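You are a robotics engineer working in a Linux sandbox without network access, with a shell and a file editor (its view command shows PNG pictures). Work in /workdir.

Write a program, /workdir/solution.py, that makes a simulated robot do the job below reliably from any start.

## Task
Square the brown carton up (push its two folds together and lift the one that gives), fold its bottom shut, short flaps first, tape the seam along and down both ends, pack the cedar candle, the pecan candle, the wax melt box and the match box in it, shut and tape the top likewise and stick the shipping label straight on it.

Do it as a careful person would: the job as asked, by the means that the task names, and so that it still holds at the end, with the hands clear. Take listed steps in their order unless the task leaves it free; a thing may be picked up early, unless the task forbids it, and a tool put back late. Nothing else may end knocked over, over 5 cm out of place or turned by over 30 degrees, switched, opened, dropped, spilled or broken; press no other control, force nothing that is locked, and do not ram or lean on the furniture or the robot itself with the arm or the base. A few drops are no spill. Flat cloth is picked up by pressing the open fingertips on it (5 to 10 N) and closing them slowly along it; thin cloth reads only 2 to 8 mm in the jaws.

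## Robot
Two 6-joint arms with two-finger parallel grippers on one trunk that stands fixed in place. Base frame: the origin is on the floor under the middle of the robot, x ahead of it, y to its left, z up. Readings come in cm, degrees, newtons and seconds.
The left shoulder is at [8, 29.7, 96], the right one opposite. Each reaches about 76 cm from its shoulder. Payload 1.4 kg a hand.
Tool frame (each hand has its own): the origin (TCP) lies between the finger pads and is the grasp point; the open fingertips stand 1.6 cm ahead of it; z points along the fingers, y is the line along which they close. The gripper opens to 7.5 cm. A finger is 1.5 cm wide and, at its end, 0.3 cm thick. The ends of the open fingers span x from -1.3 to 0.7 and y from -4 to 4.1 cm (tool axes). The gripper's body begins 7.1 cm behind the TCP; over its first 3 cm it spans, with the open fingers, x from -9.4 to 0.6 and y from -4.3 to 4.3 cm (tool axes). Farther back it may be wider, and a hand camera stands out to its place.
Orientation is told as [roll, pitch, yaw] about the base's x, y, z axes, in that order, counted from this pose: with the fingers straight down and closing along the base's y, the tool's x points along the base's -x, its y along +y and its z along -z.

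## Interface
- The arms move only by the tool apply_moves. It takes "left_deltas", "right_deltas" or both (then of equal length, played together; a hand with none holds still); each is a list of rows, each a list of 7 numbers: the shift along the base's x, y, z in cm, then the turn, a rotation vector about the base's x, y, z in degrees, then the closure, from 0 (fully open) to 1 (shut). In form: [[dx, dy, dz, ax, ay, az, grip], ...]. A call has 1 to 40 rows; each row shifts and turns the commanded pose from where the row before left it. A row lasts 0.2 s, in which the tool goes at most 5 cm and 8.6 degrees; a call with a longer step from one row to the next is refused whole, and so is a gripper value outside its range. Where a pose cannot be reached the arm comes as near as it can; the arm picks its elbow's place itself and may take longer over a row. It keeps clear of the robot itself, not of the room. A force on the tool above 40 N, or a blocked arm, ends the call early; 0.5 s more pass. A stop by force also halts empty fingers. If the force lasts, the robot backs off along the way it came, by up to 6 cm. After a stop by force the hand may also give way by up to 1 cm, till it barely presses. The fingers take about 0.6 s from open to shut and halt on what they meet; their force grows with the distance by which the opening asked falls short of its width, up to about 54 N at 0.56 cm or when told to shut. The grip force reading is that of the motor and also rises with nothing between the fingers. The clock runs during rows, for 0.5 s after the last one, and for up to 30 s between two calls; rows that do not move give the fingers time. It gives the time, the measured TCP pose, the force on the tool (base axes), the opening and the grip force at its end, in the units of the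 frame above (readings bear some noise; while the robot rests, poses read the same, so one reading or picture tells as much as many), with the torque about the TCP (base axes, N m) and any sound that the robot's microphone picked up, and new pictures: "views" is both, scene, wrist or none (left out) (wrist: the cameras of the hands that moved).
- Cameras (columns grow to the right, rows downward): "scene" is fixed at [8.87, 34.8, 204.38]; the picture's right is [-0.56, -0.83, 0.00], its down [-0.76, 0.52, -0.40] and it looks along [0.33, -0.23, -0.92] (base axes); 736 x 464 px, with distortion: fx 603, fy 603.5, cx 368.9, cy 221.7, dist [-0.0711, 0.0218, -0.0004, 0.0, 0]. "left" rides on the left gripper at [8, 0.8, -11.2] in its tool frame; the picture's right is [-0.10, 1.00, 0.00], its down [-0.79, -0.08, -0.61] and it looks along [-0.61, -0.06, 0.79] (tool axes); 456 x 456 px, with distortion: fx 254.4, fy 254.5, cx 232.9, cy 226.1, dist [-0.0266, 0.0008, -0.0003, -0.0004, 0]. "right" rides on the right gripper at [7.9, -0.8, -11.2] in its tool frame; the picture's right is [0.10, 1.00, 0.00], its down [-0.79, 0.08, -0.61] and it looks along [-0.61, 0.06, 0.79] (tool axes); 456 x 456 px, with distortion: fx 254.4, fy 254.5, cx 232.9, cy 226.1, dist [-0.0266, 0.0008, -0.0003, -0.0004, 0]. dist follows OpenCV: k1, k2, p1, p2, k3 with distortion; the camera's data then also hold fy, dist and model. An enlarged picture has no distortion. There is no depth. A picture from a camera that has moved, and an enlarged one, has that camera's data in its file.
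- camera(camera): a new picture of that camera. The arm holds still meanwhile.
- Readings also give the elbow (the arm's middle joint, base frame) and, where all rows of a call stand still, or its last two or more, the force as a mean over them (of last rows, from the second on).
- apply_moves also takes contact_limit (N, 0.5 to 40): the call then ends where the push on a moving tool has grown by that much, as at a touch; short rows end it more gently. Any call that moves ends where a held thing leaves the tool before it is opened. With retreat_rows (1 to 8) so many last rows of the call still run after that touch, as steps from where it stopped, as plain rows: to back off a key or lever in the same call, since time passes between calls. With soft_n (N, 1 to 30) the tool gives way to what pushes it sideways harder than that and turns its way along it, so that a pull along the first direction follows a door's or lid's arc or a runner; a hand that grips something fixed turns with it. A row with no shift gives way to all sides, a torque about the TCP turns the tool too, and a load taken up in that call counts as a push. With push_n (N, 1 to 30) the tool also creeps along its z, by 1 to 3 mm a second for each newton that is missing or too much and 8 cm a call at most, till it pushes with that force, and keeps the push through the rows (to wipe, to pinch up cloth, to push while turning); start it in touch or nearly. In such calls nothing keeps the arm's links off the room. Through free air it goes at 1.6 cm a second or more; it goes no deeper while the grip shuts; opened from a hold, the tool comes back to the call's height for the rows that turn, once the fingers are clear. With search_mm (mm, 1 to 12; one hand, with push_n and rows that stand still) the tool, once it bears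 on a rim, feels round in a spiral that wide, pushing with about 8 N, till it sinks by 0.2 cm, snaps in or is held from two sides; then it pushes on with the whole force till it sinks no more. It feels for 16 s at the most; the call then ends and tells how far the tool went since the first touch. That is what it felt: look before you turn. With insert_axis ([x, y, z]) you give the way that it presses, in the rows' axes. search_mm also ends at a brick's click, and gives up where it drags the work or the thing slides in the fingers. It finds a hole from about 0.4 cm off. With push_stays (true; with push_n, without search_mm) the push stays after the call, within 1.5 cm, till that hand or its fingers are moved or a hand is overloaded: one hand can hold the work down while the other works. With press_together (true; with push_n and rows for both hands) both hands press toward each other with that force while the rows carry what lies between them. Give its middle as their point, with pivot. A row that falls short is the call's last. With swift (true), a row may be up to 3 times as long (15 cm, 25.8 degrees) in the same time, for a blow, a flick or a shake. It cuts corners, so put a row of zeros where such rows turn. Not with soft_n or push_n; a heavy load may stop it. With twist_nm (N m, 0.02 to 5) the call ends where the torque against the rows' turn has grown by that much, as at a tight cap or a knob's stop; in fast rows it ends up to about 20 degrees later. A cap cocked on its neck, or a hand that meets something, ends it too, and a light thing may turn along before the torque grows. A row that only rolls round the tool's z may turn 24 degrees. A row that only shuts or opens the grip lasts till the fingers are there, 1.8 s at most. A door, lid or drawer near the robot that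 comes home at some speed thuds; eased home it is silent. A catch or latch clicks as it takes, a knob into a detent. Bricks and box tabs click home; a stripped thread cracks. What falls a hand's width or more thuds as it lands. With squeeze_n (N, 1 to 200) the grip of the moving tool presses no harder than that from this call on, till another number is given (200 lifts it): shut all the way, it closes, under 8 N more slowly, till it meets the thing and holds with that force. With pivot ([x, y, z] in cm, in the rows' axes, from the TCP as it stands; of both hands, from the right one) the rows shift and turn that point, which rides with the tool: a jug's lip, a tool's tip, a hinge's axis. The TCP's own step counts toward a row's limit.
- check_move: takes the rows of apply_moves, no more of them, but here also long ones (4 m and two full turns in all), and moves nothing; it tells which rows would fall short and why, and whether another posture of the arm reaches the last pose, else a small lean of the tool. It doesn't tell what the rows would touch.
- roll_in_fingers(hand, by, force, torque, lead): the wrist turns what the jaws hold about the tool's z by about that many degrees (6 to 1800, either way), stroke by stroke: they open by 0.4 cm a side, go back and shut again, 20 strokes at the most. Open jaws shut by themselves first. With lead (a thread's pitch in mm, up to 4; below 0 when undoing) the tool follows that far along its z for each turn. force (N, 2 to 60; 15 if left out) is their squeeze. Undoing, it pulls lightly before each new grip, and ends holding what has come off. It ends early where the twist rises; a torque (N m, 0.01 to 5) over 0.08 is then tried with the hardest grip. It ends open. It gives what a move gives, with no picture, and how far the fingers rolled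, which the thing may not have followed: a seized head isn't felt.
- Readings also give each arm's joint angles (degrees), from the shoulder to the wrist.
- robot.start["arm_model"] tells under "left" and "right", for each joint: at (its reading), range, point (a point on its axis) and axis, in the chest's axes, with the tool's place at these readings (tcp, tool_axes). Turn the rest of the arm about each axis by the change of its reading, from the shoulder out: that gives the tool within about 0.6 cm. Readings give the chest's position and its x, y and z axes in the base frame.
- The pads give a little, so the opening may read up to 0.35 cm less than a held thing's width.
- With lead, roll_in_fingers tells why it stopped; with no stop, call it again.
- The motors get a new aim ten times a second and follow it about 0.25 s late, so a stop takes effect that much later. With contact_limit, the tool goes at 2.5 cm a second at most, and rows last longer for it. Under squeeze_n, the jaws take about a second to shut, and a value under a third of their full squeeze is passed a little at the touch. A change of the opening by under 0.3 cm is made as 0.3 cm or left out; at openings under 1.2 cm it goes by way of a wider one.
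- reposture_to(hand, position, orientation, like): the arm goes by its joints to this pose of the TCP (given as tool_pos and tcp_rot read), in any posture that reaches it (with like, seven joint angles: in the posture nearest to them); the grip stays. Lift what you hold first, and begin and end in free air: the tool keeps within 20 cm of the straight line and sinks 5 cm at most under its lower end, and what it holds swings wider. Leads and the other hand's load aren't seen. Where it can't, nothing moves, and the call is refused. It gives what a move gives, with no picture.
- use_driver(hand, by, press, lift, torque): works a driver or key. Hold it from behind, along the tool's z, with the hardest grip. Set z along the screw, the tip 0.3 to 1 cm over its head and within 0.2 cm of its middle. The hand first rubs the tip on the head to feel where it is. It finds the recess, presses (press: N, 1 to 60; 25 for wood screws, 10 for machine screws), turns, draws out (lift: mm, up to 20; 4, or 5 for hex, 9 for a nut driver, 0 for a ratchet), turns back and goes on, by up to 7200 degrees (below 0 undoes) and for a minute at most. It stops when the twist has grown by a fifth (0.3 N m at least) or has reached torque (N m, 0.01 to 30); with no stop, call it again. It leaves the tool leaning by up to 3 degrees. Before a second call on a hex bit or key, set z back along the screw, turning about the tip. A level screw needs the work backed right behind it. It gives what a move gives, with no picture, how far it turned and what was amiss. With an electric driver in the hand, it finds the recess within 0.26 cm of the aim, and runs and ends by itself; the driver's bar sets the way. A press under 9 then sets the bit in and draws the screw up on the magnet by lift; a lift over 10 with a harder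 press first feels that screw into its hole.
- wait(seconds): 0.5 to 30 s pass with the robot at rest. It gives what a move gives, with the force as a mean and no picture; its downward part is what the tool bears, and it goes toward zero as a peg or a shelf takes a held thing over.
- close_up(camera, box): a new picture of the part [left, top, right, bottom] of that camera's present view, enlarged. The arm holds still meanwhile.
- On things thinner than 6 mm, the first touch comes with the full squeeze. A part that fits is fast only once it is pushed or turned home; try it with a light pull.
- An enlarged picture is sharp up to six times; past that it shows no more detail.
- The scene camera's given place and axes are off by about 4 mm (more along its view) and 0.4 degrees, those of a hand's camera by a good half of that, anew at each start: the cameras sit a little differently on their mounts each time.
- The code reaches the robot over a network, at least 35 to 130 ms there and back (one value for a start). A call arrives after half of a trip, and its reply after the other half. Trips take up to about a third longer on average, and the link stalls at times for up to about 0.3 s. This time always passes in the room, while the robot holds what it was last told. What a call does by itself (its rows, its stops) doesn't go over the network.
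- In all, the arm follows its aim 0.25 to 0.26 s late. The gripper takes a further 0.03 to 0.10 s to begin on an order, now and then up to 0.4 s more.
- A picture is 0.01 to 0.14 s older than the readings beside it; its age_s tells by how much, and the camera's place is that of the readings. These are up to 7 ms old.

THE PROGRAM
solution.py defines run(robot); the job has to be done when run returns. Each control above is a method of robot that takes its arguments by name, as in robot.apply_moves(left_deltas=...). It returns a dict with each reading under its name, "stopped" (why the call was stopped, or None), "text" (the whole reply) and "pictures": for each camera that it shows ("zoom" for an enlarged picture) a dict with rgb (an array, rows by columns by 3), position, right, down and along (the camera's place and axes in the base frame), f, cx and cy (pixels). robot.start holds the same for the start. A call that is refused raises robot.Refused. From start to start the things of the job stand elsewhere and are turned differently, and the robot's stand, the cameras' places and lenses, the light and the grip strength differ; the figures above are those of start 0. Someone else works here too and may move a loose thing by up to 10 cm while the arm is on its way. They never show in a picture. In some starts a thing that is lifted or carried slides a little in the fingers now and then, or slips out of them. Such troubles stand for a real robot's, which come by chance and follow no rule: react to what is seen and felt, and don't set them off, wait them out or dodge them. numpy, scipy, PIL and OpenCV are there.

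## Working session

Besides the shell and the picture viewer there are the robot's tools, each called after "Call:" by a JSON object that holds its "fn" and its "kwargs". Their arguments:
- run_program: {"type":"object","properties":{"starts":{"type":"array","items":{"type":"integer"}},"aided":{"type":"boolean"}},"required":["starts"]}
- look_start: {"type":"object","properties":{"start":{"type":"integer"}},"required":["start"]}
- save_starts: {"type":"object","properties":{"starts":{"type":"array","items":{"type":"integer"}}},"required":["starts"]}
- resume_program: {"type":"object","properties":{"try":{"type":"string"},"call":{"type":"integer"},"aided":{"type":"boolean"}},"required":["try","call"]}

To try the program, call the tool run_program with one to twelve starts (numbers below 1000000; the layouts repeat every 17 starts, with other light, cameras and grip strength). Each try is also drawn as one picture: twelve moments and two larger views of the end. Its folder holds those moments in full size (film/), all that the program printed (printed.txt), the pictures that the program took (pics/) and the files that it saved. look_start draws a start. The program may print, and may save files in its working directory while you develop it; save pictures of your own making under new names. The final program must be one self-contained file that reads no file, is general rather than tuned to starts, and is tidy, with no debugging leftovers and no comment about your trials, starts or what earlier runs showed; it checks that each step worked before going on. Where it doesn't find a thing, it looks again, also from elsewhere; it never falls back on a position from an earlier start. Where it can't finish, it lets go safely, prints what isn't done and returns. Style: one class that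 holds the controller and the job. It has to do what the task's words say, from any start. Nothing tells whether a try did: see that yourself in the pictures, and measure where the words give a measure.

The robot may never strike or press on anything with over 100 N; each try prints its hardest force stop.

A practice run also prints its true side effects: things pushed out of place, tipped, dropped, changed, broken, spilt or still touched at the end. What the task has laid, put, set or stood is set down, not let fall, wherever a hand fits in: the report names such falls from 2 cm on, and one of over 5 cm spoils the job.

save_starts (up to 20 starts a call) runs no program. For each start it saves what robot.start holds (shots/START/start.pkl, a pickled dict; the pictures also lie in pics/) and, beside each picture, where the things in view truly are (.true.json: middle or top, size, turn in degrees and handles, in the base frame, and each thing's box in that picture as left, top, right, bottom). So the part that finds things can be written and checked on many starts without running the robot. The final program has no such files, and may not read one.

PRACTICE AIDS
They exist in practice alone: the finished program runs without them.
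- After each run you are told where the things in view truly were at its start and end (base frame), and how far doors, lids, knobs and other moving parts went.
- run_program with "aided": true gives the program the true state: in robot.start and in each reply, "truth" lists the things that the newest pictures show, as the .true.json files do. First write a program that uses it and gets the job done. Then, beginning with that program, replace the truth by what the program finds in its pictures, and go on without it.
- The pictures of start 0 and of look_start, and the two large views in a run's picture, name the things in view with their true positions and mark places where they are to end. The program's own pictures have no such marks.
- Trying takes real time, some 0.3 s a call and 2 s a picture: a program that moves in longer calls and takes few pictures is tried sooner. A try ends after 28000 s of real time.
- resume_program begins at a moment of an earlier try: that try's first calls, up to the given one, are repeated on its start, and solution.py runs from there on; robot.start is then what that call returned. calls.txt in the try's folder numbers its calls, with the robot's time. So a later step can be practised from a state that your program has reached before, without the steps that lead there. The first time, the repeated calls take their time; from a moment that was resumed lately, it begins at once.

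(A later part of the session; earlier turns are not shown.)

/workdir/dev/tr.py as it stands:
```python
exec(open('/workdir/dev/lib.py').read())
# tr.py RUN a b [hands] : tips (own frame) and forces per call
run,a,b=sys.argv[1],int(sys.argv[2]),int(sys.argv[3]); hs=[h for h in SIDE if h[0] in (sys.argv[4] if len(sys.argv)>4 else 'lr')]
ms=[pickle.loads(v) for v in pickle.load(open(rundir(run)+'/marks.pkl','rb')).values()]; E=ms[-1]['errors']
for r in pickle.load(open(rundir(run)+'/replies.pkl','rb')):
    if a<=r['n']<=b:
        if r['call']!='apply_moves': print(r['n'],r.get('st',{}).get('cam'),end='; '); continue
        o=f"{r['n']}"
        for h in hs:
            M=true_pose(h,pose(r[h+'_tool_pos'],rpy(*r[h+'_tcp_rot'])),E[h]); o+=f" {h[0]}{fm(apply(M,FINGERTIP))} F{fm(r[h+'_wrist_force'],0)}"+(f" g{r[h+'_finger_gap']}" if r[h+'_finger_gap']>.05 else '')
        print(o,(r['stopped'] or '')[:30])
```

View /workdir/runs/078_start1/film.png

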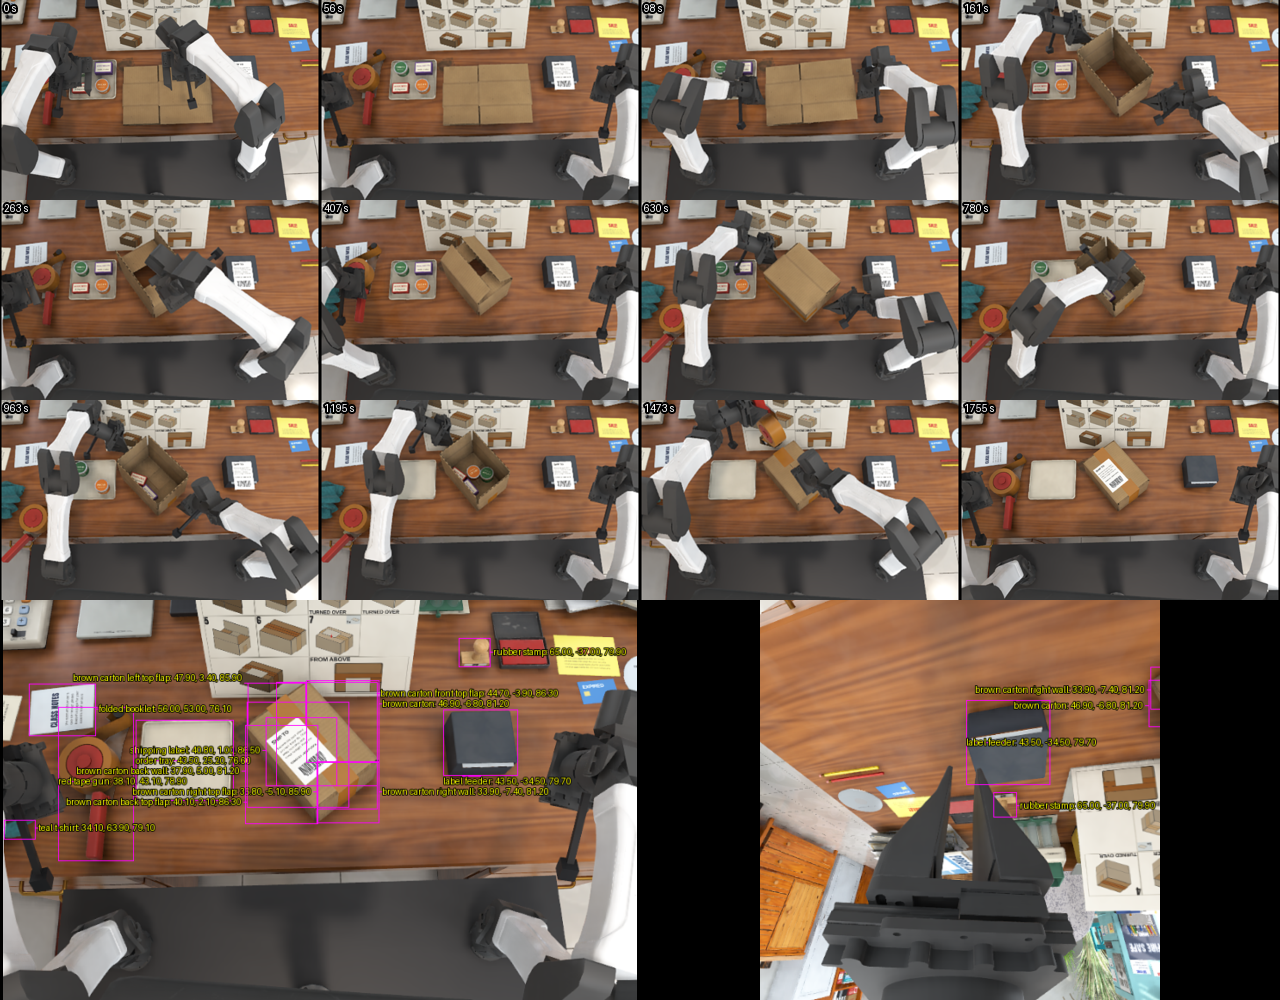

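```bash
cd /workdir && grep -v NOTE runs/078_start7/log.txt | sed -n '/@s5/,$p' | grep -E 'pinch|K\[' | cut -c1-200 | head -16; echo; grep -v NOTE runs/078_start2/log.txt | sed -n '/#564/,$p' | cut -c1-200 | head -30;  grep -h -o '<pinch[^>]*>' runs/078_start[017]/log.txt | head -30 | uniq
```

```text
@s5=274 t619 <work on the carton: [45.0 -7.0 81.3]36 2.3> <pack the carton: [45.0 -6.0 81.3]50 1.7> <turn the carton over: [43.8 -3.5 83.6]43 6.3> <pinch: [32 60 45 40 15 -30] 2.0 2.0> #279 saw q0.40/
#289 saw q0.64/1  err[0.8 -0.2 0.0]0,1 | K[44.1 -4.9 83.6] x44
<pinch: [40 45 45 32 0 -15] 2.0 2.0> #294 saw q0.60/1  err[0.8 -0.2 0.0]0,1 | 
#303 saw q0.26/1  err[-2.9 2.8 -2.3]-0,-1 | K[46.3 -7.7 83.6] x52
<pinch: [40 45 45 32 15 -15] 2.0 2.0> #316 saw q0.54/1  err[0.8 -0.2 0.0]0,1 | 
#325 saw q0.26/1  err[-2.8 2.8 -2.3]-0,-1 | K[46.2 -7.6 83.6] x51
<pinch: [40 45 45 40 0 0] 2.0 2.0> #337 saw q0.53/1  err[0.8 -0.3 0.0]-0,0 | 
#346 saw q0.26/1  err[-2.8 2.8 -2.3]0,-1 | K[46.4 -7.8 83.6]
<pinch: [40 45 45 40 0 0] 2.0 2.0> #357 saw q0.53/1  err[0.8 -0.3 0.0]0,1 | 
#366 saw q0.25/1  err[-2.8 2.8 -2.3]0,-1 | K[46.3 -7.8 83.6]
<pinch: [40 45 45 40 0 0] 2.0 2.0> #377 saw q0.54/1  err[0.8 -0.2 0.0]0,1 | 
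#386 saw q0.26/1  err[-2.5 2.4 -2.3]-1,-2 | K[46.2 -7.7 83.6]
<pinch: [40 45 45 40 0 0] 2.0 2.0> #397 saw q0.54/1  err[0.8 -0.3 0.0]0,0 | K[46.1 -7.7 83.6]
#406 saw q0.26/1  err[-2.5 2.4 -2.3]-1,-2 | K[46.2 -7.8 83.6]
<pinch: [40 45 45 40 0 0] 2.0 2.0> #421 saw q0.54/1  err[0.8 -0.3 0.0]-0,1 | lb90
#430 saw q0.26/1  err[-2.5 2.4 -2.3]-1,-2 | K[46.2 -7.9 83.6] x50

#564 saw q0.31/1  err[4.2 -2.5 -4.8]-0,1 | 

attempt>pack>stand_carton

@e2=564 t1030 Could not pack the wax melt box: the carton does not come to stand in its place.
#568 saw q0.53/1  err[0.2 0.3 0.1]0,-0 | K[44.3 2.0 88.4]
<turn the carton over: [45.8 1.1 83.6]51 4.6> <pinch: [40 45 60 40 -30 15] 2.0 2.0> #572 saw q0.54/1  err[0.2 0.3 0.0]0,-0 | bb90 K[44.4 1.9 88.4]
#581 saw q0.12/1   | 
#582 saw q0.15/1   | 
#583 saw q0.16/1   | 
#584 saw q0.17/1   | 
#585 saw q0.16/1   | 
#586 saw q0.13/1   | 
#587 saw q0.21/1   | 
#588 saw q0.15/1   | 
#589 saw q0.15/1   | 

attempt>pack>stand_carton>see_tumbled

@e3=589 t1071 Could not pack the wax melt box: the carton is lost from sight.
#594 saw q0.19/1   | 
#595 saw q0.22/1   | 
<pinch: [32 60 60 40 -30 15] 0.3 2.0> #600 saw q0.20/1   | 
#601 saw q0.22/1   | 
#605 saw q0.19/1   | 
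#606 saw q0.15/1   | 
#607 saw q0.22/1   | 
#608 saw q0.20/1   | 
#609 saw q0.14/1   | 
#610 saw q0.14/1   | 
<pinch: [32 60 60 40 60 -30] 2.0 2.0>
<pinch: [32 60 60 40 0 0] 2.0 2.0>
<pinch: [32 60 60 40 0 0] -7.7 2.0>
<pinch: [32 60 60 40 15 -30] 2.0 0.7>
<pinch: [40 60 60 32 -15 -15] 2.0 2.0>
<pinch: [40 60 60 32 -30 -30] 2.0 2.0>
<pinch: [40 45 45 40 -30 0] 2.0 1.9>
<pinch: [40 45 45 32 0 0] 2.0 2.0>
<pinch: [32 45 45 40 -15 -15] 2.0 2.0>
<pinch: [32 60 60 40 30 -30] 2.0 2.0>
<pinch: [32 60 60 40 0 0] 2.0 2.0>
<pinch: [32 60 45 40 15 -30] 2.0 2.0>
<pinch: [40 45 45 32 0 -15] 2.0 2.0>
<pinch: [40 45 45 32 15 -15] 2.0 2.0>
<pinch: [40 45 45 40 0 0] 2.0 2.0>
<pinch: [40 45 45 32 15 -15] 2.0 2.0>
```

```bash
cd /workdir && grep -v NOTE runs/078_start0/log.txt | sed -n '/@s3/,$p' | cut -c1-220; cat src/p5_fold.py
```

```text
@s3=68 t142 <work on the carton: [43.0 -1.0 88.4]36 2.8> <pinch: [32 60 60 40 60 -30] 2.0 2.0> #73 saw q0.61/1  err[0.2 0.0 0.0]0,0 | 
#82 saw q0.56/1  err[0.2 0.0 0.0]0,-0 | w63 K[42.1 -0.4 88.4] x54
<pinch: [32 60 60 40 0 0] 2.0 2.0> #87 saw q0.57/1  err[0.2 0.0 0.1]0,-0 | 
#96 saw q0.53/1  err[0.3 0.0 0.0]0,-0 | w80 K[43.5 -2.1 88.4] x45
<fold left right: [2 200 5 20 0] 0.6 0.7> #101 saw q0.52/1  err[0.4 0.1 0.0]0,1 | 
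<flap: [59 9] 5.5 4.8> #110 saw q0.55/1 lb59 err[0.2 0.2 0.1]0,0 | lb58 w87 K[43.7 -1.5 88.4] x39
<crease left: [1 35 0 180] -0.2 -80.8> #116 saw q0.55/2 lb59 err[0.2 0.2 0.1]0,-0 | 
#123 saw q0.45/2  err[0.4 0.1 0.1]0,1 | lb61 w88 K[42.7 -1.4 88.4]
<fold right right: [0 0 5 12 0] 0.5 1.1> #126 saw q0.52/1  err[0.3 0.0 0.1]0,0 | 
<flap: [57 2] 5.4 5.0> #135 saw q0.54/1 rb57 err[0.2 0.0 0.1]-0,-0 | rb56 w87 K[42.0 -1.8 88.4]
<crease right: [-4 0 12 0] 0.0 1.2> #139 saw q0.53/1 rb57 err[0.2 0.0 0.1]-0,-0 | 
<flap: [87 5] 5.3 4.4> #145 saw q0.53/1 rb87 err[0.3 0.0 0.1]-0,0 | rb99 K[40.5 -2.4 88.4] x43
<fold front left: [0 0 5 12 0] 1.1 0.1> #149 saw q0.53/1 rb87 err[0.3 0.1 0.0]-0,-0 | 
<flap: [26 1] 3.8 4.5> #158 saw q0.45/1 rb87 err[0.1 0.1 0.1]-1,1 | rb84 w88 K[45.8 -8.7 88.4] x40
<pinch: [32 60 60 40 0 0] 2.0 2.0> #164 saw q0.53/1 rb87 err[0.2 0.1 0.1]-1,1 | 
#173 saw q0.58/1 rb87 err[0.3 0.0 0.1]-0,0 | bt6 w89 K[42.4 -1.3 88.4] x37
<fold front left: [0 0 5 12 0] 1.1 -0.1> #177 saw q0.58/1 rb87 err[0.2 0.0 0.1]-0,0 | 
<flap: [48 1] 4.0 4.7> #186 saw q0.47/1 rb87 err[0.2 0.1 0.1]-1,1 | w88 K[46.7 -6.7 88.4] x39
<pinch: [32 60 60 40 0 0] 2.0 2.0> #191 saw q0.52/1 rb87 err[0.2 0.1 0.1]-1,1 | 
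#200 saw q0.57/1 rb87 err[0.3 0.0 0.1]-0,-0 | bt7 w89 K[42.4 -1.3 88.4] x38
<fold front left: [0 0 5 12 0] 1.1 -0.1> #204 saw q0.58/1 rb87 err[0.3 0.0 0.1]-0,-0 | x37
<flap: [45 1] 4.3 5.1> #213 saw q0.51/1 rb87 err[0.2 0.2 0.1]-1,1 | w88 K[46.2 -6.6 88.4] x38
<pinch: [32 60 60 40 0 0] 2.0 2.0> #218 saw q0.53/1 rb87 err[0.2 0.2 0.1]-1,1 | 
#227 saw q0.57/1 rb87 err[0.3 0.0 0.1]-0,-0 | bt8 w89 K[42.5 -1.4 88.4] x37
<fold front left: [0 0 5 12 0] 1.1 -0.1> #231 saw q0.57/1 rb87 err[0.3 0.0 0.1]-0,-0 | 
<flap: [50 1] 4.0 4.6> #240 saw q0.46/1 rb87 err[0.2 0.1 0.1]-1,1 | K[46.8 -7.1 88.4] x36
<pinch: [32 60 60 40 0 0] -7.7 2.0> 
attempt>fold_shut>stand_carton>carry

@e1=240 t557 Could not fold the bottom shut: no room to hold the carton.
#244 saw q0.56/1 rb87 err[0.2 0.1 0.1]-1,1 | 
<work on the carton: [43.0 -1.0 88.4]36 2.8> <pinch: [32 60 60 40 0 0] -7.7 2.0> 
attempt>fold_shut>stand_carton>carry

@e2=244 t566 Could not fold the bottom shut: no room to hold the carton.
#246 saw q0.56/1 rb87 err[0.2 0.1 0.1]-1,1 | 
<work on the carton: [43.0 -1.0 88.4]36 2.8> <pinch: [32 60 60 40 0 0] -7.7 2.0> 
attempt>fold_shut>stand_carton>carry

@e3=246 t570 Could not fold the bottom shut: no room to hold the carton.
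#248 saw q0.55/1 rb87 err[0.2 0.1 0.1]-1,1 | 
<work on the carton: [43.0 -1.0 88.4]36 2.8> <pinch: [32 60 60 40 0 0] -7.7 2.0> 
attempt>fold_shut>stand_carton>carry

@e4=248 t575 

    # ---- folding the flaps

    def folding_styles(self, flap, angles):
        """For each hand: how much room it has to take this flap through these angles, and in which style."""
        (wall, end), K = flap, self.carton
        half, name = WALLS[wall] / 2 - 2, f'carton {wall} {end}'
        styles = np.array(list(itertools.product(np.linspace(-half, half, 7), range(0, 360, 10), (0, 5, 10), (5, 12, 20), (-20, 0, 20))))
        styles = styles[np.abs(cos(styles[:, 1])) > .45]
        paths = np.stack([palm_pose(K, end, wall, styles, angle) for angle in (angles[0], *angles)], 1)
        paths[:, 0, 2, 3] += 3
        touched = [carton_plates(K, {flap: angle})[name] for angle in (angles[0], *angles)]
        cost = np.abs(styles - (0, 0, 3, 8, 0)) @ (.04, 0, .03, .02, .01) + .6 * sin(styles[:, 1]) ** 2
        scores = {hand: np.minimum(self.rooms(hand, paths, 0, [name], touched, 6)[0], 1.2) - cost for hand in SIDE}
        return {hand: (score.max(), styles[score.argmax()]) for hand, score in scores.items()}

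    def fold(self, flap):
        """Lays the fingers flat on a flap's edge and strokes it over, pressing so that the carton stays in place."""
        wall, end = flap
        angles = np.linspace(self.folds.get(flap, 0), 84, 6)
        palm = lambda angle: palm_pose(self.carton, end, wall, style, angle)
        for _ in self.till_still():
            found = self.folding_styles(flap, angles)
            hand = max(SIDE, key=lambda hand: found[hand][0])
            room, style = found[hand]
            self.log_(f'fold {wall} {hand}', style, [found[hand][0] for hand in SIDE])
            if room < -2:
                raise RuntimeError(f'no room to fold the {wall} flap')
            self.park(OTHER[hand], self.carton[:3, 3])
            self.travel(hand, shifted(palm(angles[0]), 3 * Z), gap=0)
        inward = (self.carton @ flap_frame(wall, end))[:3, 1]
        self.move(hand, shifted(palm(angles[0]), 1.3 * Z), step=1)
        offset = self.lag(hand) * (.7, .7, 0)
        for angle in angles:
            push = WALLS[wall] / LENGTH * np.interp(angle, [0, 20, 60], [13, 14, 9])
            slant = np.interp(angle, [0, 20, 45, 85], [5, 15, 15, 0])
            at = shifted(palm(angle), offset)
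            self.move(hand, loaded(hand, at, push * (inward * sin(slant) - Z * cos(slant)), apply(at, PALM)), step=.6, turn=3)
            self.note_(int(angle), hs=[hand])
        self.move(hand, palm(70), palm(55), shifted(palm(40), 2 * Z), step=1.2)
        self.place_carton(self.carton, {flap: 46})
        self.look_at_carton([flap], doubt=3)

    def creasing_pose(self, flap, style, depth, middle):
        """The pose of a hand astride a wall. Style: the place along the wall, the lean along it and at first across it, the roll."""
        along, lean, across, roll = style
        R = spun(across * np.interp(depth, [-8, CREASE_DEPTH], [1, .15]), 0) @ spun(lean, 1) @ pose(R=DOWN) @ spun(roll)
        return self.carton @ flap_frame(*flap) @ tip_pose(vec(along, middle, -depth), R[:3, :3])

    def crease(self, flap):
        """Pinches a half-folded flap against the inside of its wall, so that it springs back no farther than level."""
        styles = np.array(list(itertools.product(np.arange(-4, 5), np.arange(-35, 36, 7), (-25, -12, 0, 12, 25), (0, 180))))
        stages = (-8, .8), (-5.5, .8), (-1, 1.6), (CREASE_DEPTH, 1.6), (CREASE_DEPTH, .4)
        for _ in self.till_still():
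            paths = [[self.creasing_pose(flap, style, *stage) for stage in stages] for style in styles]
            scores = {hand: np.minimum(self.rooms(hand, paths, 4, ('carton left', 'carton right'))[0], 2)
                      - np.abs(styles) @ (.03, .01, .01, 0) for hand in SIDE}
            hand = max(SIDE, key=lambda hand: scores[hand].max() + .3 * SIDE[hand] * np.sign(paths[0][0][1, 3] - self.carton[1, 3]))
            style = styles[scores[hand].argmax()]
            self.log_(f'crease {hand}', style, [scores[hand].max() for hand in SIDE])
            self.park(OTHER[hand], self.carton[:3, 3])
            self.travel(hand, self.creasing_pose(flap, style, *stages[0]), gap=6)
        above, near, level, down, pinched = (self.creasing_pose(flap, style, *stage) for stage in stages)
        self.move(hand, near, step=1.5)
        lag = self.lag(hand)
        self.move(hand, *(loaded(hand, shifted(M, lag), -5 * Z) for M in (level, down)), step=.8)
        self.note_('astride', hs=[hand])
        for _ in range(3):
            if self.move(hand, loaded(hand, shifted(pinched, lag), -5 * Z), gap=0, step=.3, hold=5, squeeze_n=25):
                break
        self.note_('pinched', hs=[hand])
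        creased = .55 < self.gap(hand) < 1.6
        self.move(hand, shifted(down, lag), gap=6, step=.4)
        self.move(hand, above, step=1.5)
        if creased:
            self.place_carton(self.carton, {flap: 90})
        self.look_at_carton([flap] * (not creased), doubt=3)

    def fold_shut(self, end):
        """Stands the carton with this end up, and folds that end's flaps in, the short ones first."""
        place = self.work_place(end)
        for wall in ('left', 'right', *LONG_WALLS):
            flap = (wall, end)
            for enough in (35,) * 6 if wall in LONG_WALLS else (80, 80, 80, 75, 65, 65):
                if self.folds.get(flap, 0) > enough:
                    break
                self.stand_carton(place, 2.5 if wall == 'left' and flap not in self.folds else 6)
                (self.fold if self.folds.get(flap, 0) <= 35 else self.crease)(flap)
            else:
                raise RuntimeError(f'the {wall} flap does not stay folded')
```

```bash
cd /workdir && python dev/tr.py 078.0 115 123 l; echo; python dev/tr.py 078.2 98 106 l;  echo; python dev/tr.py 078.0 138 145 r; echo; grep -h -A1 '<crease' runs/078_start[17]/log.txt | cut -c1-160; cat src/p2_see.py | sed -n '/def look_at_carton/,/def seek/p'
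```

```text
115 scene; 116 left; 117 l[51.1 5.9 98.2] F[2 -2 1] g5.96 
118 l[50.9 4.6 93.4] F[2 -1 15] g5.96 
119 l[51.2 4.7 93.4] F[-4 1 12] g0.9 
120 l[51.4 4.9 92.1] F[0 1 4] g5.98 
121 l[50.7 5.6 101.4] F[-3 1 -2] g6.01 
122 scene; 123 left; 
98 scene; 99 left; 100 l[54.0 6.5 97.6] F[4 -2 2] g6.0 
101 l[52.1 6.4 89.5] F[1 -1 3] g6.03 
102 l[52.6 7.1 89.3] F[1 0 1] g0.81 
103 l[53.0 5.8 90.2] F[2 -2 0] g6.0 
104 l[53.8 6.4 101.3] F[-4 1 -2] g6.0 
105 scene; 106 left; 
138 r[31.5 -5.2 101.1] F[-2 -2 -2] g5.96 
139 scene; 140 r[31.8 -4.9 99.2] F[1 -1 2] g5.96 
141 r[32.9 -4.3 89.4] F[-1 -2 2] g5.98 
142 r[31.8 -5.2 88.4] F[3 1 3] g1.64 
143 r[32.9 -4.3 89.6] F[-2 -1 1] g6.05 
144 r[31.9 -5.0 100.4] F[0 1 -2] g6.05 
145 scene; 
<crease left: [3 14 -25 180] 0.3 -47.3> #96 saw q0.58/1 lb57 err[0.4 -0.3 0.0]-0,1 | 
#102 saw q0.56/1  err[0.4 -0.4 0.0]-0,1 | lb106 K[40.5 0.0 88.4] x33
--
<crease right: [4 0 12 180] 0.6 1.2> #119 saw q0.43/2 rb54 err[0.6 -0.5 0.0]-1,0 | 
#126 saw q0.48/2  err[0.5 -0.3 0.0]-0,0 | rb94 K[38.4 -1.0 88.4]
--
<crease left: [4 7 -12 180] 0.8 -52.2> #624 saw q0.46/1 lt54 err[0.4 -0.4 0.0]-0,-0 | bb90
#630 saw q0.46/1  err[0.4 -0.4 0.0]-0,-0 | lt83 K[41.9 -0.8 81.2]
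--
<crease right: [4 0 0 180] 0.9 1.3> #649 saw q0.33/2 rt48 err[0.8 -0.5 0.0]-0,0 | 
#651 saw q0.35/2 rt48 err[0.8 -0.5 0.0]-0,-0 | 
--
<crease left: [3 14 -25 180] 0.3 -87.9> #103 saw q0.39/2 lb58 err[0.6 -0.1 0.0]0,-1 | 
#105 saw q0.39/2 lb58 err[0.6 -0.1 0.0]0,-1 | 
--
<crease right: [-4 0 12 0] 0.0 1.2> #129 saw q0.45/1 rb55 err[0.6 -0.2 0.1]-1,1 | 
#135 saw q0.48/1  err[0.7 -0.3 0.1]-0,0 | rb94 K[39.7 -0.8 88.4] x40
    def look_at_carton(self, flaps=(), doubt=1.5, hands=(), bent=1.):
        """Fits the carton's place, its walls' angle and these flaps' angles to new pictures. Gives how well they fit.

        Doubt: by how many cm it may have moved. Bent: by how many degrees its walls may have.
        """
        K, folds = self.carton, self.folds
        points = plate_points(carton_plates(K, folds, self.angle))
        pictures = [self.picture('scene', box_corners(pose(points.mean(0)), np.ptp(points, axis=0) / 2 + 2 + doubt))]
        if shown(pictures[0], points).mean() < .7:
            hands = [hand for hand in SIDE if shown(self.placed(hand, self.lens(hand)), points).mean() > .25]
        pictures += [self.picture(hand) for hand in hands]

        def state(p):
            changed = {**folds, **dict(zip(flaps, p[4:]))}
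            upright = 0 if abs(K[2, 2]) > .7 else WIDTH / 2 * (sin(p[3]) - sin(self.angle))
            return pose((p[0], p[1], upright), np.eye(3)) @ turned(K, K[:3, 3], Z, p[2]), changed, p[3]

        guess = vec(0, 0, 0, self.angle, *(folds.get(flap, 0) for flap in flaps))
        spread = vec(1.5, 1.5, 5, bent, *[12] * len(flaps))
        views = [(picture, card_likeness(picture, points[None])) for picture in pictures]
        guesses = [guess, np.r_[likeliest_shift(views, points, doubt), guess[3:]]]
        fit = lambda start: fit_boxes(views, lambda p: list(carton_plates(*state(p)).values()), start, spread, (4, 2, .8), self.random)
        p, quality = max(map(fit, guesses), key=lambda found: found[1])
        if flaps:
            unfolded = fit(np.r_[p[:4], guess[4:] - 44])
            self.log_('flap', [p[4], unfolded[0][4]], [10 * quality, 10 * unfolded[1]])
            p, quality = unfolded if unfolded[1] > quality + .02 else (p, quality)
        self.place_carton(*state(p))
        self.seen_(quality, len(views))
        return quality

    def carton_moved(self, **options):
        """Looks at the carton again, farther round if need be. True if it is not where it was."""
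        before = self.carton
        if self.look_at_carton(**options) < GOOD_FIT:
            self.carton = before
            self.look_at_carton(**{**options, 'doubt': 12})
        return np.linalg.norm(apply(self.carton, np.diag((10, 7, 7))) - apply(before, np.diag((10, 7, 7))), axis=1).max() > 1.2

    def till_still(self, **options):
        """Yields anew for as long as the carton is afterwards found to have been moved."""
        for _ in range(4):
            yield
            if not self.carton_moved(**options):
                return
        raise RuntimeError('the carton does not stay in its place')

    def find_carton(self):
        """Finds the flat carton in the scene camera's picture, or else in those of the hands."""
        for camera in ('scene', *SIDE):
            if camera in SIDE:
                self.look_over(camera, vec(42, 0, TABLE), 48)
            flat, score = flat_carton(self.picture(camera))
            if score > .45:
                self.place_carton(lying(flat, FLAT))
                if self.look_at_carton(hands=[camera] * (camera in SIDE), bent=.2) > .4:
                    return
            if camera in SIDE:
                self.park(camera)
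        raise RuntimeError('the flat carton is not to be seen')

    def sight_of_carton(self, camera):
        """What a new picture shows of the carton: the hand's reading, the picture as read, and points on edges in it."""
        plates = carton_plates(self.carton, None, FLAT)
        points, boxes = plate_points(plates), list(plates.values())
        picture = self.picture(camera, box_corners(pose(points.mean(0)), np.ptp(points, axis=0) / 2 + 3) if camera == 'scene' else None)
        pivot = picture['position'] if camera == 'scene' else self.measured(camera)[:3, 3]
        build = lambda p: [(inverse(nudge(p, pivot)) @ M, half) for M, half in boxes]
        spread = (.5, .5, .5, .5, .5, .5) if camera == 'scene' else (1, 1, 1, 3.5, 3.5, 3.5)
        p, quality = fit_boxes([(picture, card_likeness(picture, points[None]))], build, np.zeros(6), spread, (6, 2.5, 1, .5), self.random, .7)
        numbers, local, normals, _ = visible_edges(picture, build(p), .7)
        if quality < .45 or len(numbers) < 60:
            return None
        return (camera, camera in SIDE and self.read(camera), picture, on_boxes(boxes, numbers, local),
                project(picture, on_boxes(build(p), numbers, local)), normals)

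    def calibrate(self):
        """Looks at the flat carton from several postures, and works out the arms' errors and the cameras'."""
        K = self.carton
        sights = [self.sight_of_carton('scene')]
        for hand in SIDE:
            poses, q = map(np.concatenate, zip(*(self.lookouts(hand, apply(K, (along * SIDE[hand], 0, 0)), distance)
                                                 for along, distance in ((7, 30), (0, 36), (7, 38)))))
            if len(poses) < 6:
                raise RuntimeError(f'the {hand} hand has no room to look at the carton')
            q = q / (15, 15, 20, 25, 35, 70)
            chosen = [np.linalg.norm(q - np.median(q, axis=0), axis=1).argmin()]
            while len(chosen) < 6:
                chosen.append(np.linalg.norm(q[:, None] - q[chosen], axis=-1).min(1).argmax())
            for k in sorted(chosen, key=lambda k: q[k, 5]):
                self.travel(hand, poses[k], gap=0)
                sights.append(self.sight_of_carton(hand))
            self.park(hand, K[:3, 3])
        sights = [sight for sight in sights if sight]
        p, misfits = solve_errors(sights, K[:3, 3])
        self.log_('calibration', p * 10, misfits)
        if min(sum(sight[0] == hand and misfit < 3.5 for sight, misfit in zip(sights, misfits)) for hand in SIDE) < 3:
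            return False
        self.scene_fix = nudge(p[3:9], self.scene['position'])
        for hand, errors in zip(SIDE, p[9:].reshape(2, -1)):
            self.errors[hand], self.aim[hand] = errors, true_pose(hand, self.aim[hand], errors)
        self.place_carton(nudge(vec(p[0], p[1], 0, 0, 0, p[2]), K[:3, 3]) @ K)
        self.overviews = [moved_picture(picture, camera_error(camera, read, self.errors[camera]))
                          for camera, read, picture, *_ in sights if camera in SIDE]
        return True

    def find_bench(self):
        """Finds the table's near edge and the board that leans at its back."""
        xs, ys = np.arange(10, 90, .5), self.carton[1, 3] + np.arange(-35, 35, .5)
        points = grid(np.eye(4), xs, ys, TABLE)
        pictures = [self.picture('scene'), *self.overviews]
        visible = np.array([shown(picture, points) for picture in pictures])
        red, blue, light = np.moveaxis([seen_at(picture, tint(picture), points) for picture in pictures], -1, 0)
        share = lambda found: (found & visible).sum(0) / np.maximum(visible.sum(0), 1)
        brown, white = share(red - blue > .28), share((red - blue < .28) & (light > 4.8))
        ahead = xs > self.carton[0, 3]
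        rise = lambda profile: np.convolve(profile, np.repeat([1, -1], 5), 'same')
        self.edge = xs[np.where(ahead | (xs < 13), -9, rise((brown > .75).mean(1))).argmax()]
        foot = np.where(ahead & (xs < 86), rise((white > .5).mean(1)), -9).argmax()
        across = ys[cv2.blur(white[foot + 1:foot + 4].mean(0)[None], (5, 1))[0] > .5]
        if len(across) < 20:
            across = ys
        self.world['table'] = (pose((self.edge + 50, 0, TABLE - 20)), vec(50, 120, 20))
        self.world['board'] = (pose((xs[foot], (across[0] + across[-1]) / 2, TABLE), rot(Y, 35)) @ pose((0, 0, 16)),
                               vec(.3, np.ptp(across) / 2, 16))
        self.bench = vec((self.edge + xs[foot]) / 2, self.carton[1, 3], TABLE)

    def spot(self, picture, colour, shape, near, radius):
        """The place near a point at which the picture shows this shape in this colour, or None."""
        found = [(misfit + .01 * far, M) for misfit, M in sightings(picture, colour, shape)
                 if misfit < .16 and (far := np.linalg.norm(M[:2, 3] - near[:2])) < radius]
        return min(found, key=lambda sight: sight[0])[1] if found else None

    def see_items(self, picture, names=tuple(ITEMS), radius=14):
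        """Notes where the picture shows these things. Gives the names of those that it shows."""
        seen = []
        for name in names:
            colour, shape, size = ITEMS[name]
            near = self.items[name][:3, 3] if name in self.items else vec(self.bench[0], self.carton[1, 3] + 30, TRAY)
            M = self.spot(picture, colour, shape + TRAY * Z, near, radius if name in self.items else 30)
            if M is not None:
                was = heading(self.items.get(name, M)[:, 0])
                yaw = was + ('candle' not in name) * wrap(heading(M[:, 0]) - was, 180)
                self.place_item(name, pose((*M[:2, 3], TRAY + size[2] / 2), rot(Z, yaw)))
                seen.append(name)
        return seen

    def fit_gun(self, pictures, place, spread):
        """Of the poses that place makes of some parameters, the one that fits the gun's red parts, and how well it does."""
        views = [(picture, colour_likeness(picture, 'red')) for picture in pictures]
        p, quality = fit_boxes(views, lambda p: [(place(p) @ M, half) for M, half in GUN_RED], np.zeros(len(spread)), spread,
                               (4, 1.5, .5), self.random, .5)
        return place(p), quality

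    def see_gun(self, picture):
        """Notes where the picture shows the gun lying. False if it does not show it."""
        height = TABLE + GUN_HEIGHT
        hubs, handles = ([M[:3, 3] for misfit, M in sightings(picture, 'red', shape) if misfit < .25]
                         for shape in (disc(HUB_RADIUS, 0, 0, height + HUB[2]), block(13, 2.2, height - 1.1, height + 1.1)))
        span = (HUB - HANDLE) * (1, 1, 0)
        guesses = [pose((hub + handle) / 2 + height * Z) @ spun(heading(hub - handle) - heading(span)) @ pose(-(HUB + HANDLE) / 2 * (1, 1, 0))
                   for hub in hubs for handle in handles if abs(np.linalg.norm(hub - handle) - np.linalg.norm(span)) < 1.2]
        for guess in guesses[:3] + [self.gun] * (self.gun is not None):
            H, quality = self.fit_gun([picture], lambda p: guess @ pose((p[0], p[1], 0)) @ spun(p[2]), (1.5, 1.5, 8))
            self.log_('gun', H, quality * 10)
            if quality > .65:
                self.place_gun(H)
                return True
        return False

    def see_label(self, picture):
        """Notes where the picture shows the label on its feeder. False if it does not show it."""
        near = vec(self.bench[0], self.carton[1, 3] - 28, 0) if self.label is None else self.label[:3, 3]
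        M = self.spot(picture, 'white', block(LABEL_LENGTH, LABEL_WIDTH, LABEL_HEIGHT, LABEL_HEIGHT), near, 25)
        if M is not None:
            self.label = pose(M[:3, 3] + LABEL_HEIGHT * Z) @ spun(wrap(heading(M[:, 0]), 180))
            self.world['feeder'] = (self.label @ pose((1.4, 0, -3.75)), vec(7.2, 6, 3.75))
        return M is not None

    def see_cloth(self, picture):
        """Notes the heap of cloth beside the gun as something to keep clear of."""
        points = grid(np.eye(4), np.arange(15, 75.), np.arange(20, 100.), TABLE + 2)
        heap = points[(seen_at(picture, colour_masks(picture, 'teal')[2].astype(np.uint8), points) > 0) & shown(picture, points)]
        if len(heap) > 30:
            low, high = np.quantile(heap, (.01, .99), axis=0) + vec((0, 0, -2), (0, 8, 5))
            self.world['cloth'] = (pose((low + high) / 2), (high - low) / 2)

    def seek(self, hand, see, places, what, distance=32):
```

```bash
cd /workdir && cat src/p0_vis.py | sed -n 1,175p
```

```text
def first_hits(origin, directions, boxes):
    """For each ray: how far it runs before it meets a box (infinite where it meets none), and that face's normal."""
    frames, halves = map(np.array, zip(*boxes))
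    start = np.einsum('bji,bj->bi', frames[:, :3, :3], origin - frames[:, :3, 3])
    d = np.einsum('bji,nj->nbi', frames[:, :3, :3], directions) + 1e-12
    near, far = (-np.sign(d) * halves - start) / d, (np.sign(d) * halves - start) / d
    length = np.where((near.max(-1) < far.min(-1)) & (far.min(-1) > 0), near.max(-1), np.inf)
    ray, box = np.arange(len(d)), length.argmin(1)
    return length[ray, box], frames[box, :3, near[ray, box].argmax(-1)]


def hidden(eye, points, balls):
    """Whether one of the balls lies between the eye and each point."""
    d, to_ball = points - eye, balls[:, :3] - eye
    along = unit(d) @ to_ball.T
    across = (to_ball ** 2).sum(1) - along ** 2
    return ((across < balls[:, 3] ** 2) & (along > 3) & (along < np.linalg.norm(d, axis=-1)[..., None])).any(-1)


def shown(picture, points):
    """Whether the points lie in the picture and the robot does not hide them."""
    return in_view(picture, points) & ~hidden(picture['position'], points, picture['balls'])


def edge_samples(boxes, spacing):
    """Points along the boxes' edges: the box's number, the point in units of its half sizes, and the edge's axis."""
    rows = []
    for number, (_, half) in enumerate(boxes):
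        for axis in range(3):
            count = int(2 * half[axis] / spacing)
            rows += [(number, *np.roll((t, a, b), axis), axis) for a in (-1, 1) for b in (-1, 1)
                     for t in (2 * np.arange(count) + 1) / max(count, 1) - 1]
    rows = np.array(rows)
    return rows[:, 0].astype(int), rows[:, 1:4], rows[:, 4].astype(int)


def on_boxes(boxes, numbers, local):
    frames, halves = map(np.array, zip(*boxes))
    return np.einsum('nij,nj->ni', frames[numbers, :3, :3], local * halves[numbers]) + frames[numbers, :3, 3]


def visible_edges(picture, boxes, spacing):
    """The edge samples that the picture shows, their normals in it, and whether they lie on the outline (normal outward)."""
    numbers, local, axis = edge_samples(boxes, spacing)
    points, eye = on_boxes(boxes, numbers, local), picture['position']
    pixels = project(picture, points)
    tangents = project(picture, on_boxes(boxes, numbers, local + .01 * np.eye(3)[axis])) - pixels
    normals = unit(tangents[:, ::-1] * (1, -1) + 1e-9)
    distance = np.linalg.norm(points - eye, axis=1)
    step = (.12 * picture['f'] / distance)[:, None] * normals
    ways = [unit(rays(picture, pixels + side * step)) for side in (-1, 1)]
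    (before, one), (after, other) = (first_hits(eye, way, boxes) for way in ways)
    outline = np.isinf(before) != np.isinf(after)
    gap = np.abs(((ways[0] * before.clip(0, 1e3)[:, None] - ways[1] * after.clip(0, 1e3)[:, None]) * one).sum(1))
    inner = np.isfinite(before + after) & ((np.abs((one * other).sum(1)) < .93) | (gap > .3))
    keep = (outline | inner) & (first_hits(eye, unit(points - eye), boxes)[0] > distance - .1) & shown(picture, points)
    normals[np.isinf(before)] *= -1
    return numbers[keep], local[keep], normals[keep], outline[keep]


def edge_evidence(picture, likeness, pixels, normals, outline, offsets):
    """From 0 to 1: how much the picture looks like each edge sample at each of its offsets along the normal."""
    pitch = np.abs(offsets[:, 1] - offsets[:, 0]).mean()
    layers = np.dstack([tint(picture, max(.7, .6 * pitch)), likeness])
    along = normals[:, None, ::-1] * (1, -1)
    lines = [(pixels[:, None] + offsets[..., None] * normals[:, None] + s * pitch * along).astype(np.float32)
             for s in (-4, -2, 0, 2, 4)]
    values = np.mean([cv2.remap(layers, line[..., 0], line[..., 1], cv2.INTER_LINEAR, borderMode=cv2.BORDER_REPLICATE)
                      for line in lines], 0)
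    side = lambda width, way: np.mean([np.roll(values, -way * k, 1) for k in range(1, width + 1)], 0)
    contrast = np.linalg.norm((side(1, 1) - side(1, -1))[..., :3] * (3, 2, 1), axis=-1)
    contrast = contrast / (contrast + .15)
    inside, outside = side(4, -1)[..., 3], side(4, 1)[..., 3]
    evidence = np.where(outline[:, None], (.3 + .7 * contrast) * np.clip(inside - outside, 0, 1.2) + .3 * contrast * inside.clip(0),
                        .7 * contrast * np.maximum(inside, outside).clip(0))
    evidence[:, :4] = evidence[:, -4:] = 0
    return evidence


def fit_boxes(views, build, guess, spread, reaches, random, spacing=1.):
    """The parameters for which the boxes that build makes of them lie on the edges in the pictures, and how well (0 to 1).

    Views: pictures with the likeness of their pixels to the thing. Reaches: cm searched in each round.
    """
    guess, spread = np.array(guess, float), np.array(spread, float)
    best, bins = guess, 24
    for reach in reaches:
        boxes, moved = build(best), [build(best + step) for step in np.diag(.02 * spread)]
        slopes, evidence = [], []
        for picture, likeness in views:
            numbers, local, normals, outline = visible_edges(picture, boxes, spacing)
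            if len(numbers) < 8:
                continue
            points = on_boxes(boxes, numbers, local)
            pixels = project(picture, points)
            pitch = np.maximum(.5, reach / bins * picture['f'] / ((points - picture['position']) @ picture['along']))
            slopes.append([((project(picture, on_boxes(b, numbers, local)) - pixels) * normals).sum(1) / pitch / .02 for b in moved])
            evidence.append(edge_evidence(picture, likeness, pixels, normals, outline, pitch[:, None] * np.arange(-bins - 4, bins + 5)))
        if not slopes:
            return guess, 0.
        slopes, evidence = np.hstack(slopes), np.vstack(evidence)
        step, quality = climb(slopes, evidence, (best - guess) / spread, random)
        best = best + step * spread
    return best, quality


def climb(slopes, evidence, strayed, random):
    """The step of the parameters, in units of their spread, that gathers the most evidence, sought from coarse to fine."""
    count, width = evidence.shape
    places, rows = np.arange(width), np.arange(count)
    shape = np.linalg.inv(np.eye(len(slopes)) + slopes @ slopes.T / count / (width / 6) ** 2)
    steps = random.multivariate_normal(0 * strayed, shape, 1500) * random.uniform(.2, 1.5, (1500, 1))
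    steps[0] = 0
    for blur in (4, 3, 2, 1.5, 1, 1, .7, .7):
        field = (evidence[:, None] * np.exp(-.5 * ((places[:, None] - places) / blur) ** 2)).max(-1)
        at = np.clip(steps @ slopes + width // 2, 0, width - 1.001)
        low = at.astype(int)
        gathered = (field[rows, low] * (low + 1 - at) + field[rows, low + 1] * (at - low)).sum(1)
        order = np.argsort(((steps + strayed) ** 2).sum(1) * .25 - gathered)[:60]
        kept, quality = steps[order], gathered[order[0]] / count
        jitter = random.normal(size=(600, len(slopes))) * (random.random((600, len(slopes))) < .3) @ np.linalg.cholesky(shape).T
        pairs = kept[random.integers(60, size=(3, 600))]
        steps = np.vstack([kept, pairs[0] + .6 * (pairs[1] - pairs[2]) + .12 * blur * jitter])
    return kept[0], quality


def colour_masks(picture, colour):
    """Masks of the pixels that have this colour, from a lenient one to a strict one."""
    red, blue, light = np.moveaxis(tint(picture, .8), -1, 0)
    strength = np.hypot(red, blue)
    if colour == 'white':
        return [(strength < .17) & (light > level) for level in (4.85, 5.1, 5.3)]
    hue, spread = HUES[colour]
    near = np.abs(wrap(np.degrees(np.arctan2(blue, red)) - hue)) < spread
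    return [near & (strength > level) for level in (.13, .25, .42, .62)]


def colour_likeness(picture, colour):
    """From 1 where a pixel has this colour to -1 where it has another; 0 on the robot's black parts."""
    red, blue, light = np.moveaxis(tint(picture, .8), -1, 0)
    hue, spread = HUES[colour]
    strength, off = np.hypot(red, blue), np.abs(wrap(np.degrees(np.arctan2(blue, red)) - hue))
    likeness = np.minimum(2.5 * (1 - off / spread), 8 * (strength - .3)).clip(-1, 1)
    return np.where((strength < .22) & (light < 4.4), 0, likeness).astype(np.float32)


def blobs(picture, colour):
    """The rays to the convex outlines of this colour's patches that lie wholly in the picture."""
    for mask in colour_masks(picture, colour):
        for contour in cv2.findContours(mask.astype(np.uint8), cv2.RETR_EXTERNAL, cv2.CHAIN_APPROX_SIMPLE)[0]:
            hull = cv2.convexHull(contour)[:, 0]
            if cv2.contourArea(hull) > 60 and hull.min() > 0 and (hull.max(0) < np.array(mask.shape[::-1]) - 1).all():
                yield rays(picture, hull)


def fit_outline(picture, outline, build, spread):
    """The parameters for which the convex shape that build makes of them has this outline, and the misfit in cm."""
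    middle = unit(unit(outline).mean(0))
    frame = axes(middle, picture['right'])
    ways = frame[:, :2] @ np.array([cos(np.arange(0, 360, 15)), sin(np.arange(0, 360, 15))])
    extent = lambda d: (d / (d @ middle)[:, None] @ ways).max(0)
    distance = (build(np.zeros(len(spread))).mean(0) - picture['position']) @ middle
    misfit = lambda p: (extent(build(p[1:] * spread) - picture['position']) - extent(outline)) * distance + .06 * p[0]
    p = least_squares(lambda p: np.r_[misfit(p) / .12, p], np.zeros(len(spread) + 1), diff_step=1e-3, max_nfev=15).x
    return p[1:] * spread, np.sqrt(np.mean(misfit(p) ** 2))


def sightings(picture, colour, shape):
    """The places, turned about the vertical, at which a patch of this colour fits the shape, each with its misfit in cm."""
    size = cv2.contourArea(cv2.convexHull(shape[:, :2].astype(np.float32)))
    for outline in blobs(picture, colour):
        if outline[:, 2].max() > -.3:
            continue
```

```bash
cd /workdir && cat dev/lib.py | cut -c1-220; cat dev/b.sh dev/full.py dev/part.py; sed -n '/def work_place/,/def roll/p' src/p6_gun.py
```

```text
import sys,json,glob,pickle
from PIL import Image
for f in sorted(glob.glob('/workdir/src/p[0-8]*.py')): pass
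exec(''.join(open(f).read() for f in sorted(glob.glob('/workdir/src/p[0-8]*.py')))+open('/workdir/src/dev.py').read())
def rundir(run): return sorted(glob.glob('/workdir/runs/*'))[-1] if run=='L' else (run if '/' in run else sorted(glob.glob(f'/workdir/runs/{run.replace(".","_start")}*'))[0])
def load(run,name):
    d=rundir(run); f=sorted(glob.glob(f'{d}/pics/{name}*.png'))[0][:-4]
    p=json.load(open(f+'.json')); p={k:(np.array(v) if isinstance(v,list) else v) for k,v in p.items()}
    p['rgb']=np.array(Image.open(f+'.png').convert('RGB')); return p
def ortho(pic,x0,x1,y0,y1,z,k=40,grid=1,M=np.eye(4)):
    xs=x1-(np.arange(int((x1-x0)*k))+.5)/k; ys=y1-(np.arange(int((y1-y0)*k))+.5)/k
    P=apply(M,np.stack(np.broadcast_arrays(xs[:,None],ys[None,:],z),-1))
    uv=project(pic,P).astype(np.float32)
    im=cv2.remap(pic['rgb'],uv[...,0],uv[...,1],cv2.INTER_CUBIC)
    if grid:
        for x in range(int(np.ceil(x0)),int(x1)+1):
            if x%grid: continue
            cv2.putText(im,str(x),(0,int((x1-x)*k)+4),0,.35,(255,255,0))
            for y in range(int(np.ceil(y0)),int(y1)+1):
                if y%grid==0: cv2.circle(im,(int((y1-y)*k),int((x1-x)*k)),1,(0,255,255),-1)
        for y in range(int(np.ceil(y0)),int(y1)+1):
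            if y%grid==0: cv2.putText(im,str(y),(int((y1-y)*k)-7,10),0,.35,(255,255,0))
    return im
def save(*ims,out='/workdir/dev/o.png',cols=None,s=1):
    if s!=1: ims=[cv2.resize(i,None,fx=s,fy=s,interpolation=cv2.INTER_AREA if s<1 else cv2.INTER_CUBIC) for i in ims]
    cols=cols or len(ims); h=max(i.shape[0] for i in ims); w=max(i.shape[1] for i in ims)
    W=np.zeros((h*((len(ims)+cols-1)//cols),w*cols,3),np.uint8)
    for j,i in enumerate(ims):
        if i.ndim==2: i=np.dstack([i]*3)
        W[(j//cols)*h:(j//cols)*h+i.shape[0],(j%cols)*w:(j%cols)*w+i.shape[1]]=i
    Image.fromarray(W).save(out)
def truth_of(i):
    Tt={}
    for c in ['scene','left','right']:
        for t in json.load(open(f'/workdir/shots/{i}/pics/000_{c}.true.json'))['things']: Tt[t['name']]=t
    return Tt
OFF={0:(0,0),1:(-10,-5),2:(5,-5),3:(5,5),4:(0,5),5:(5,-5),6:(-5,0),7:(-5,0),8:(-10,-5),9:(-10,0),10:(0,-5),11:(-5,-5),12:(-5,5),13:(-5,5),14:(-10,-5),15:(0,-5),16:(0,10)}
def overlay(pic,boxes,im=None,col=None,sp=.4):
    im=pic['rgb'].copy() if im is None else im
    n,l,nr,o=visible_edges({"balls":np.zeros((0,4)),**pic},boxes,sp)
    for p,oo in zip(project(pic,on_boxes(boxes,n,l)),o): cv2.circle(im,(int(p[0]*16),int(p[1]*16)),10,col or ((0,255,0) if oo else (0,200,255)),-1,cv2.LINE_AA,4)
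    return im
def shot(i,cam='scene'):
    st=pickle.load(open(f'/workdir/shots/{i}/start.pkl','rb')); p=st['pictures'][cam]
    return {k:np.array(v) if isinstance(v,list) else v for k,v in p.items()},st
def logged(run):
    out={}
    for r in pickle.load(open(rundir(run)+'/replies.pkl','rb')):
        if 'pic' in r: r['pic']['rgb']=cv2.imdecode(r['pic']['rgb'],1)
        out[r['n']]=r
    return out
def show(run,ns,h=400,cols=3):
    L=logged(run); al=[n for n in L if 'pic' in L[n]]; ims=[]
    for n in ns:
        n=al[n] if n<0 else min(al,key=lambda a:abs(a-n)); i=L[n]['pic']['rgb']; i=cv2.resize(i,(int(i.shape[1]*h/i.shape[0]),h),interpolation=cv2.INTER_AREA)
        cv2.putText(i,str(n),(2,14),0,.5,(255,255,0)); ims.append(i)
    save(*ims,cols=min(cols,len(ims)))
#!/bin/bash
# b.sh experiment.py [RUN:mark]
cd /workdir; cat src/p[0-8]*.py src/dev.py "$1" > solution.py
if [ -n "$2" ]; then python3 - "$2" >> solution.py <<'PY'
import sys,glob,pickle,zlib,base64
r,m=sys.argv[1].split(':'); d=sorted(glob.glob('/workdir/runs/*'))[-1] if r=='L' else sorted(glob.glob(f'/workdir/runs/{r.replace(".","_start")}*'))[0]
b=pickle.load(open(d+'/marks.pkl','rb'))[m]; print('STATE=',base64.b85encode(zlib.compress(b)))
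print('resume',d.split('/')[-1],pickle.loads(b)['n'],file=sys.stderr)
PY
fi
python3 -c "import ast;ast.parse(open('solution.py').read())"
QUIET=True
def experiment(c):
    c.do_job()
QUIET=True
def experiment(c):
    c.stop=3; c.patience=2; c.do_job()
    def work_place(self, end):
        """Where the carton stands, with this end up, so that the hands can fold and tape it."""
        folds = {(wall, -1): 90 * (end > 0) for wall in WALLS}

        def room(K):
            pinching = [self.rooms(hand, [[self.pinch_pose(hand, K, (0, 2 * end), 32, swing, 2)] for swing in (0, 20, 40, 55)], 0,
                                   ('table', 'carton'), give=5)[0].max() for hand in SIDE]
            return (min(3, self.carton_room(K, folds), self.taping_room(K, end), *pinching)
                    - .04 * np.linalg.norm(K[:2, 3] - (45, 0)) - .06 * heading(K[:, 0]) + 2)
        return self.best([standing(pose((x, y, 0), rot(Z, yaw) @ np.diag([1., end, end])), folds) for x in range(39, 52, 2)
                          for y in range(-10, 11, 3) for yaw in (36, 41, 46)], room, 'work on the carton')

    def roller_at(self, seam):
```

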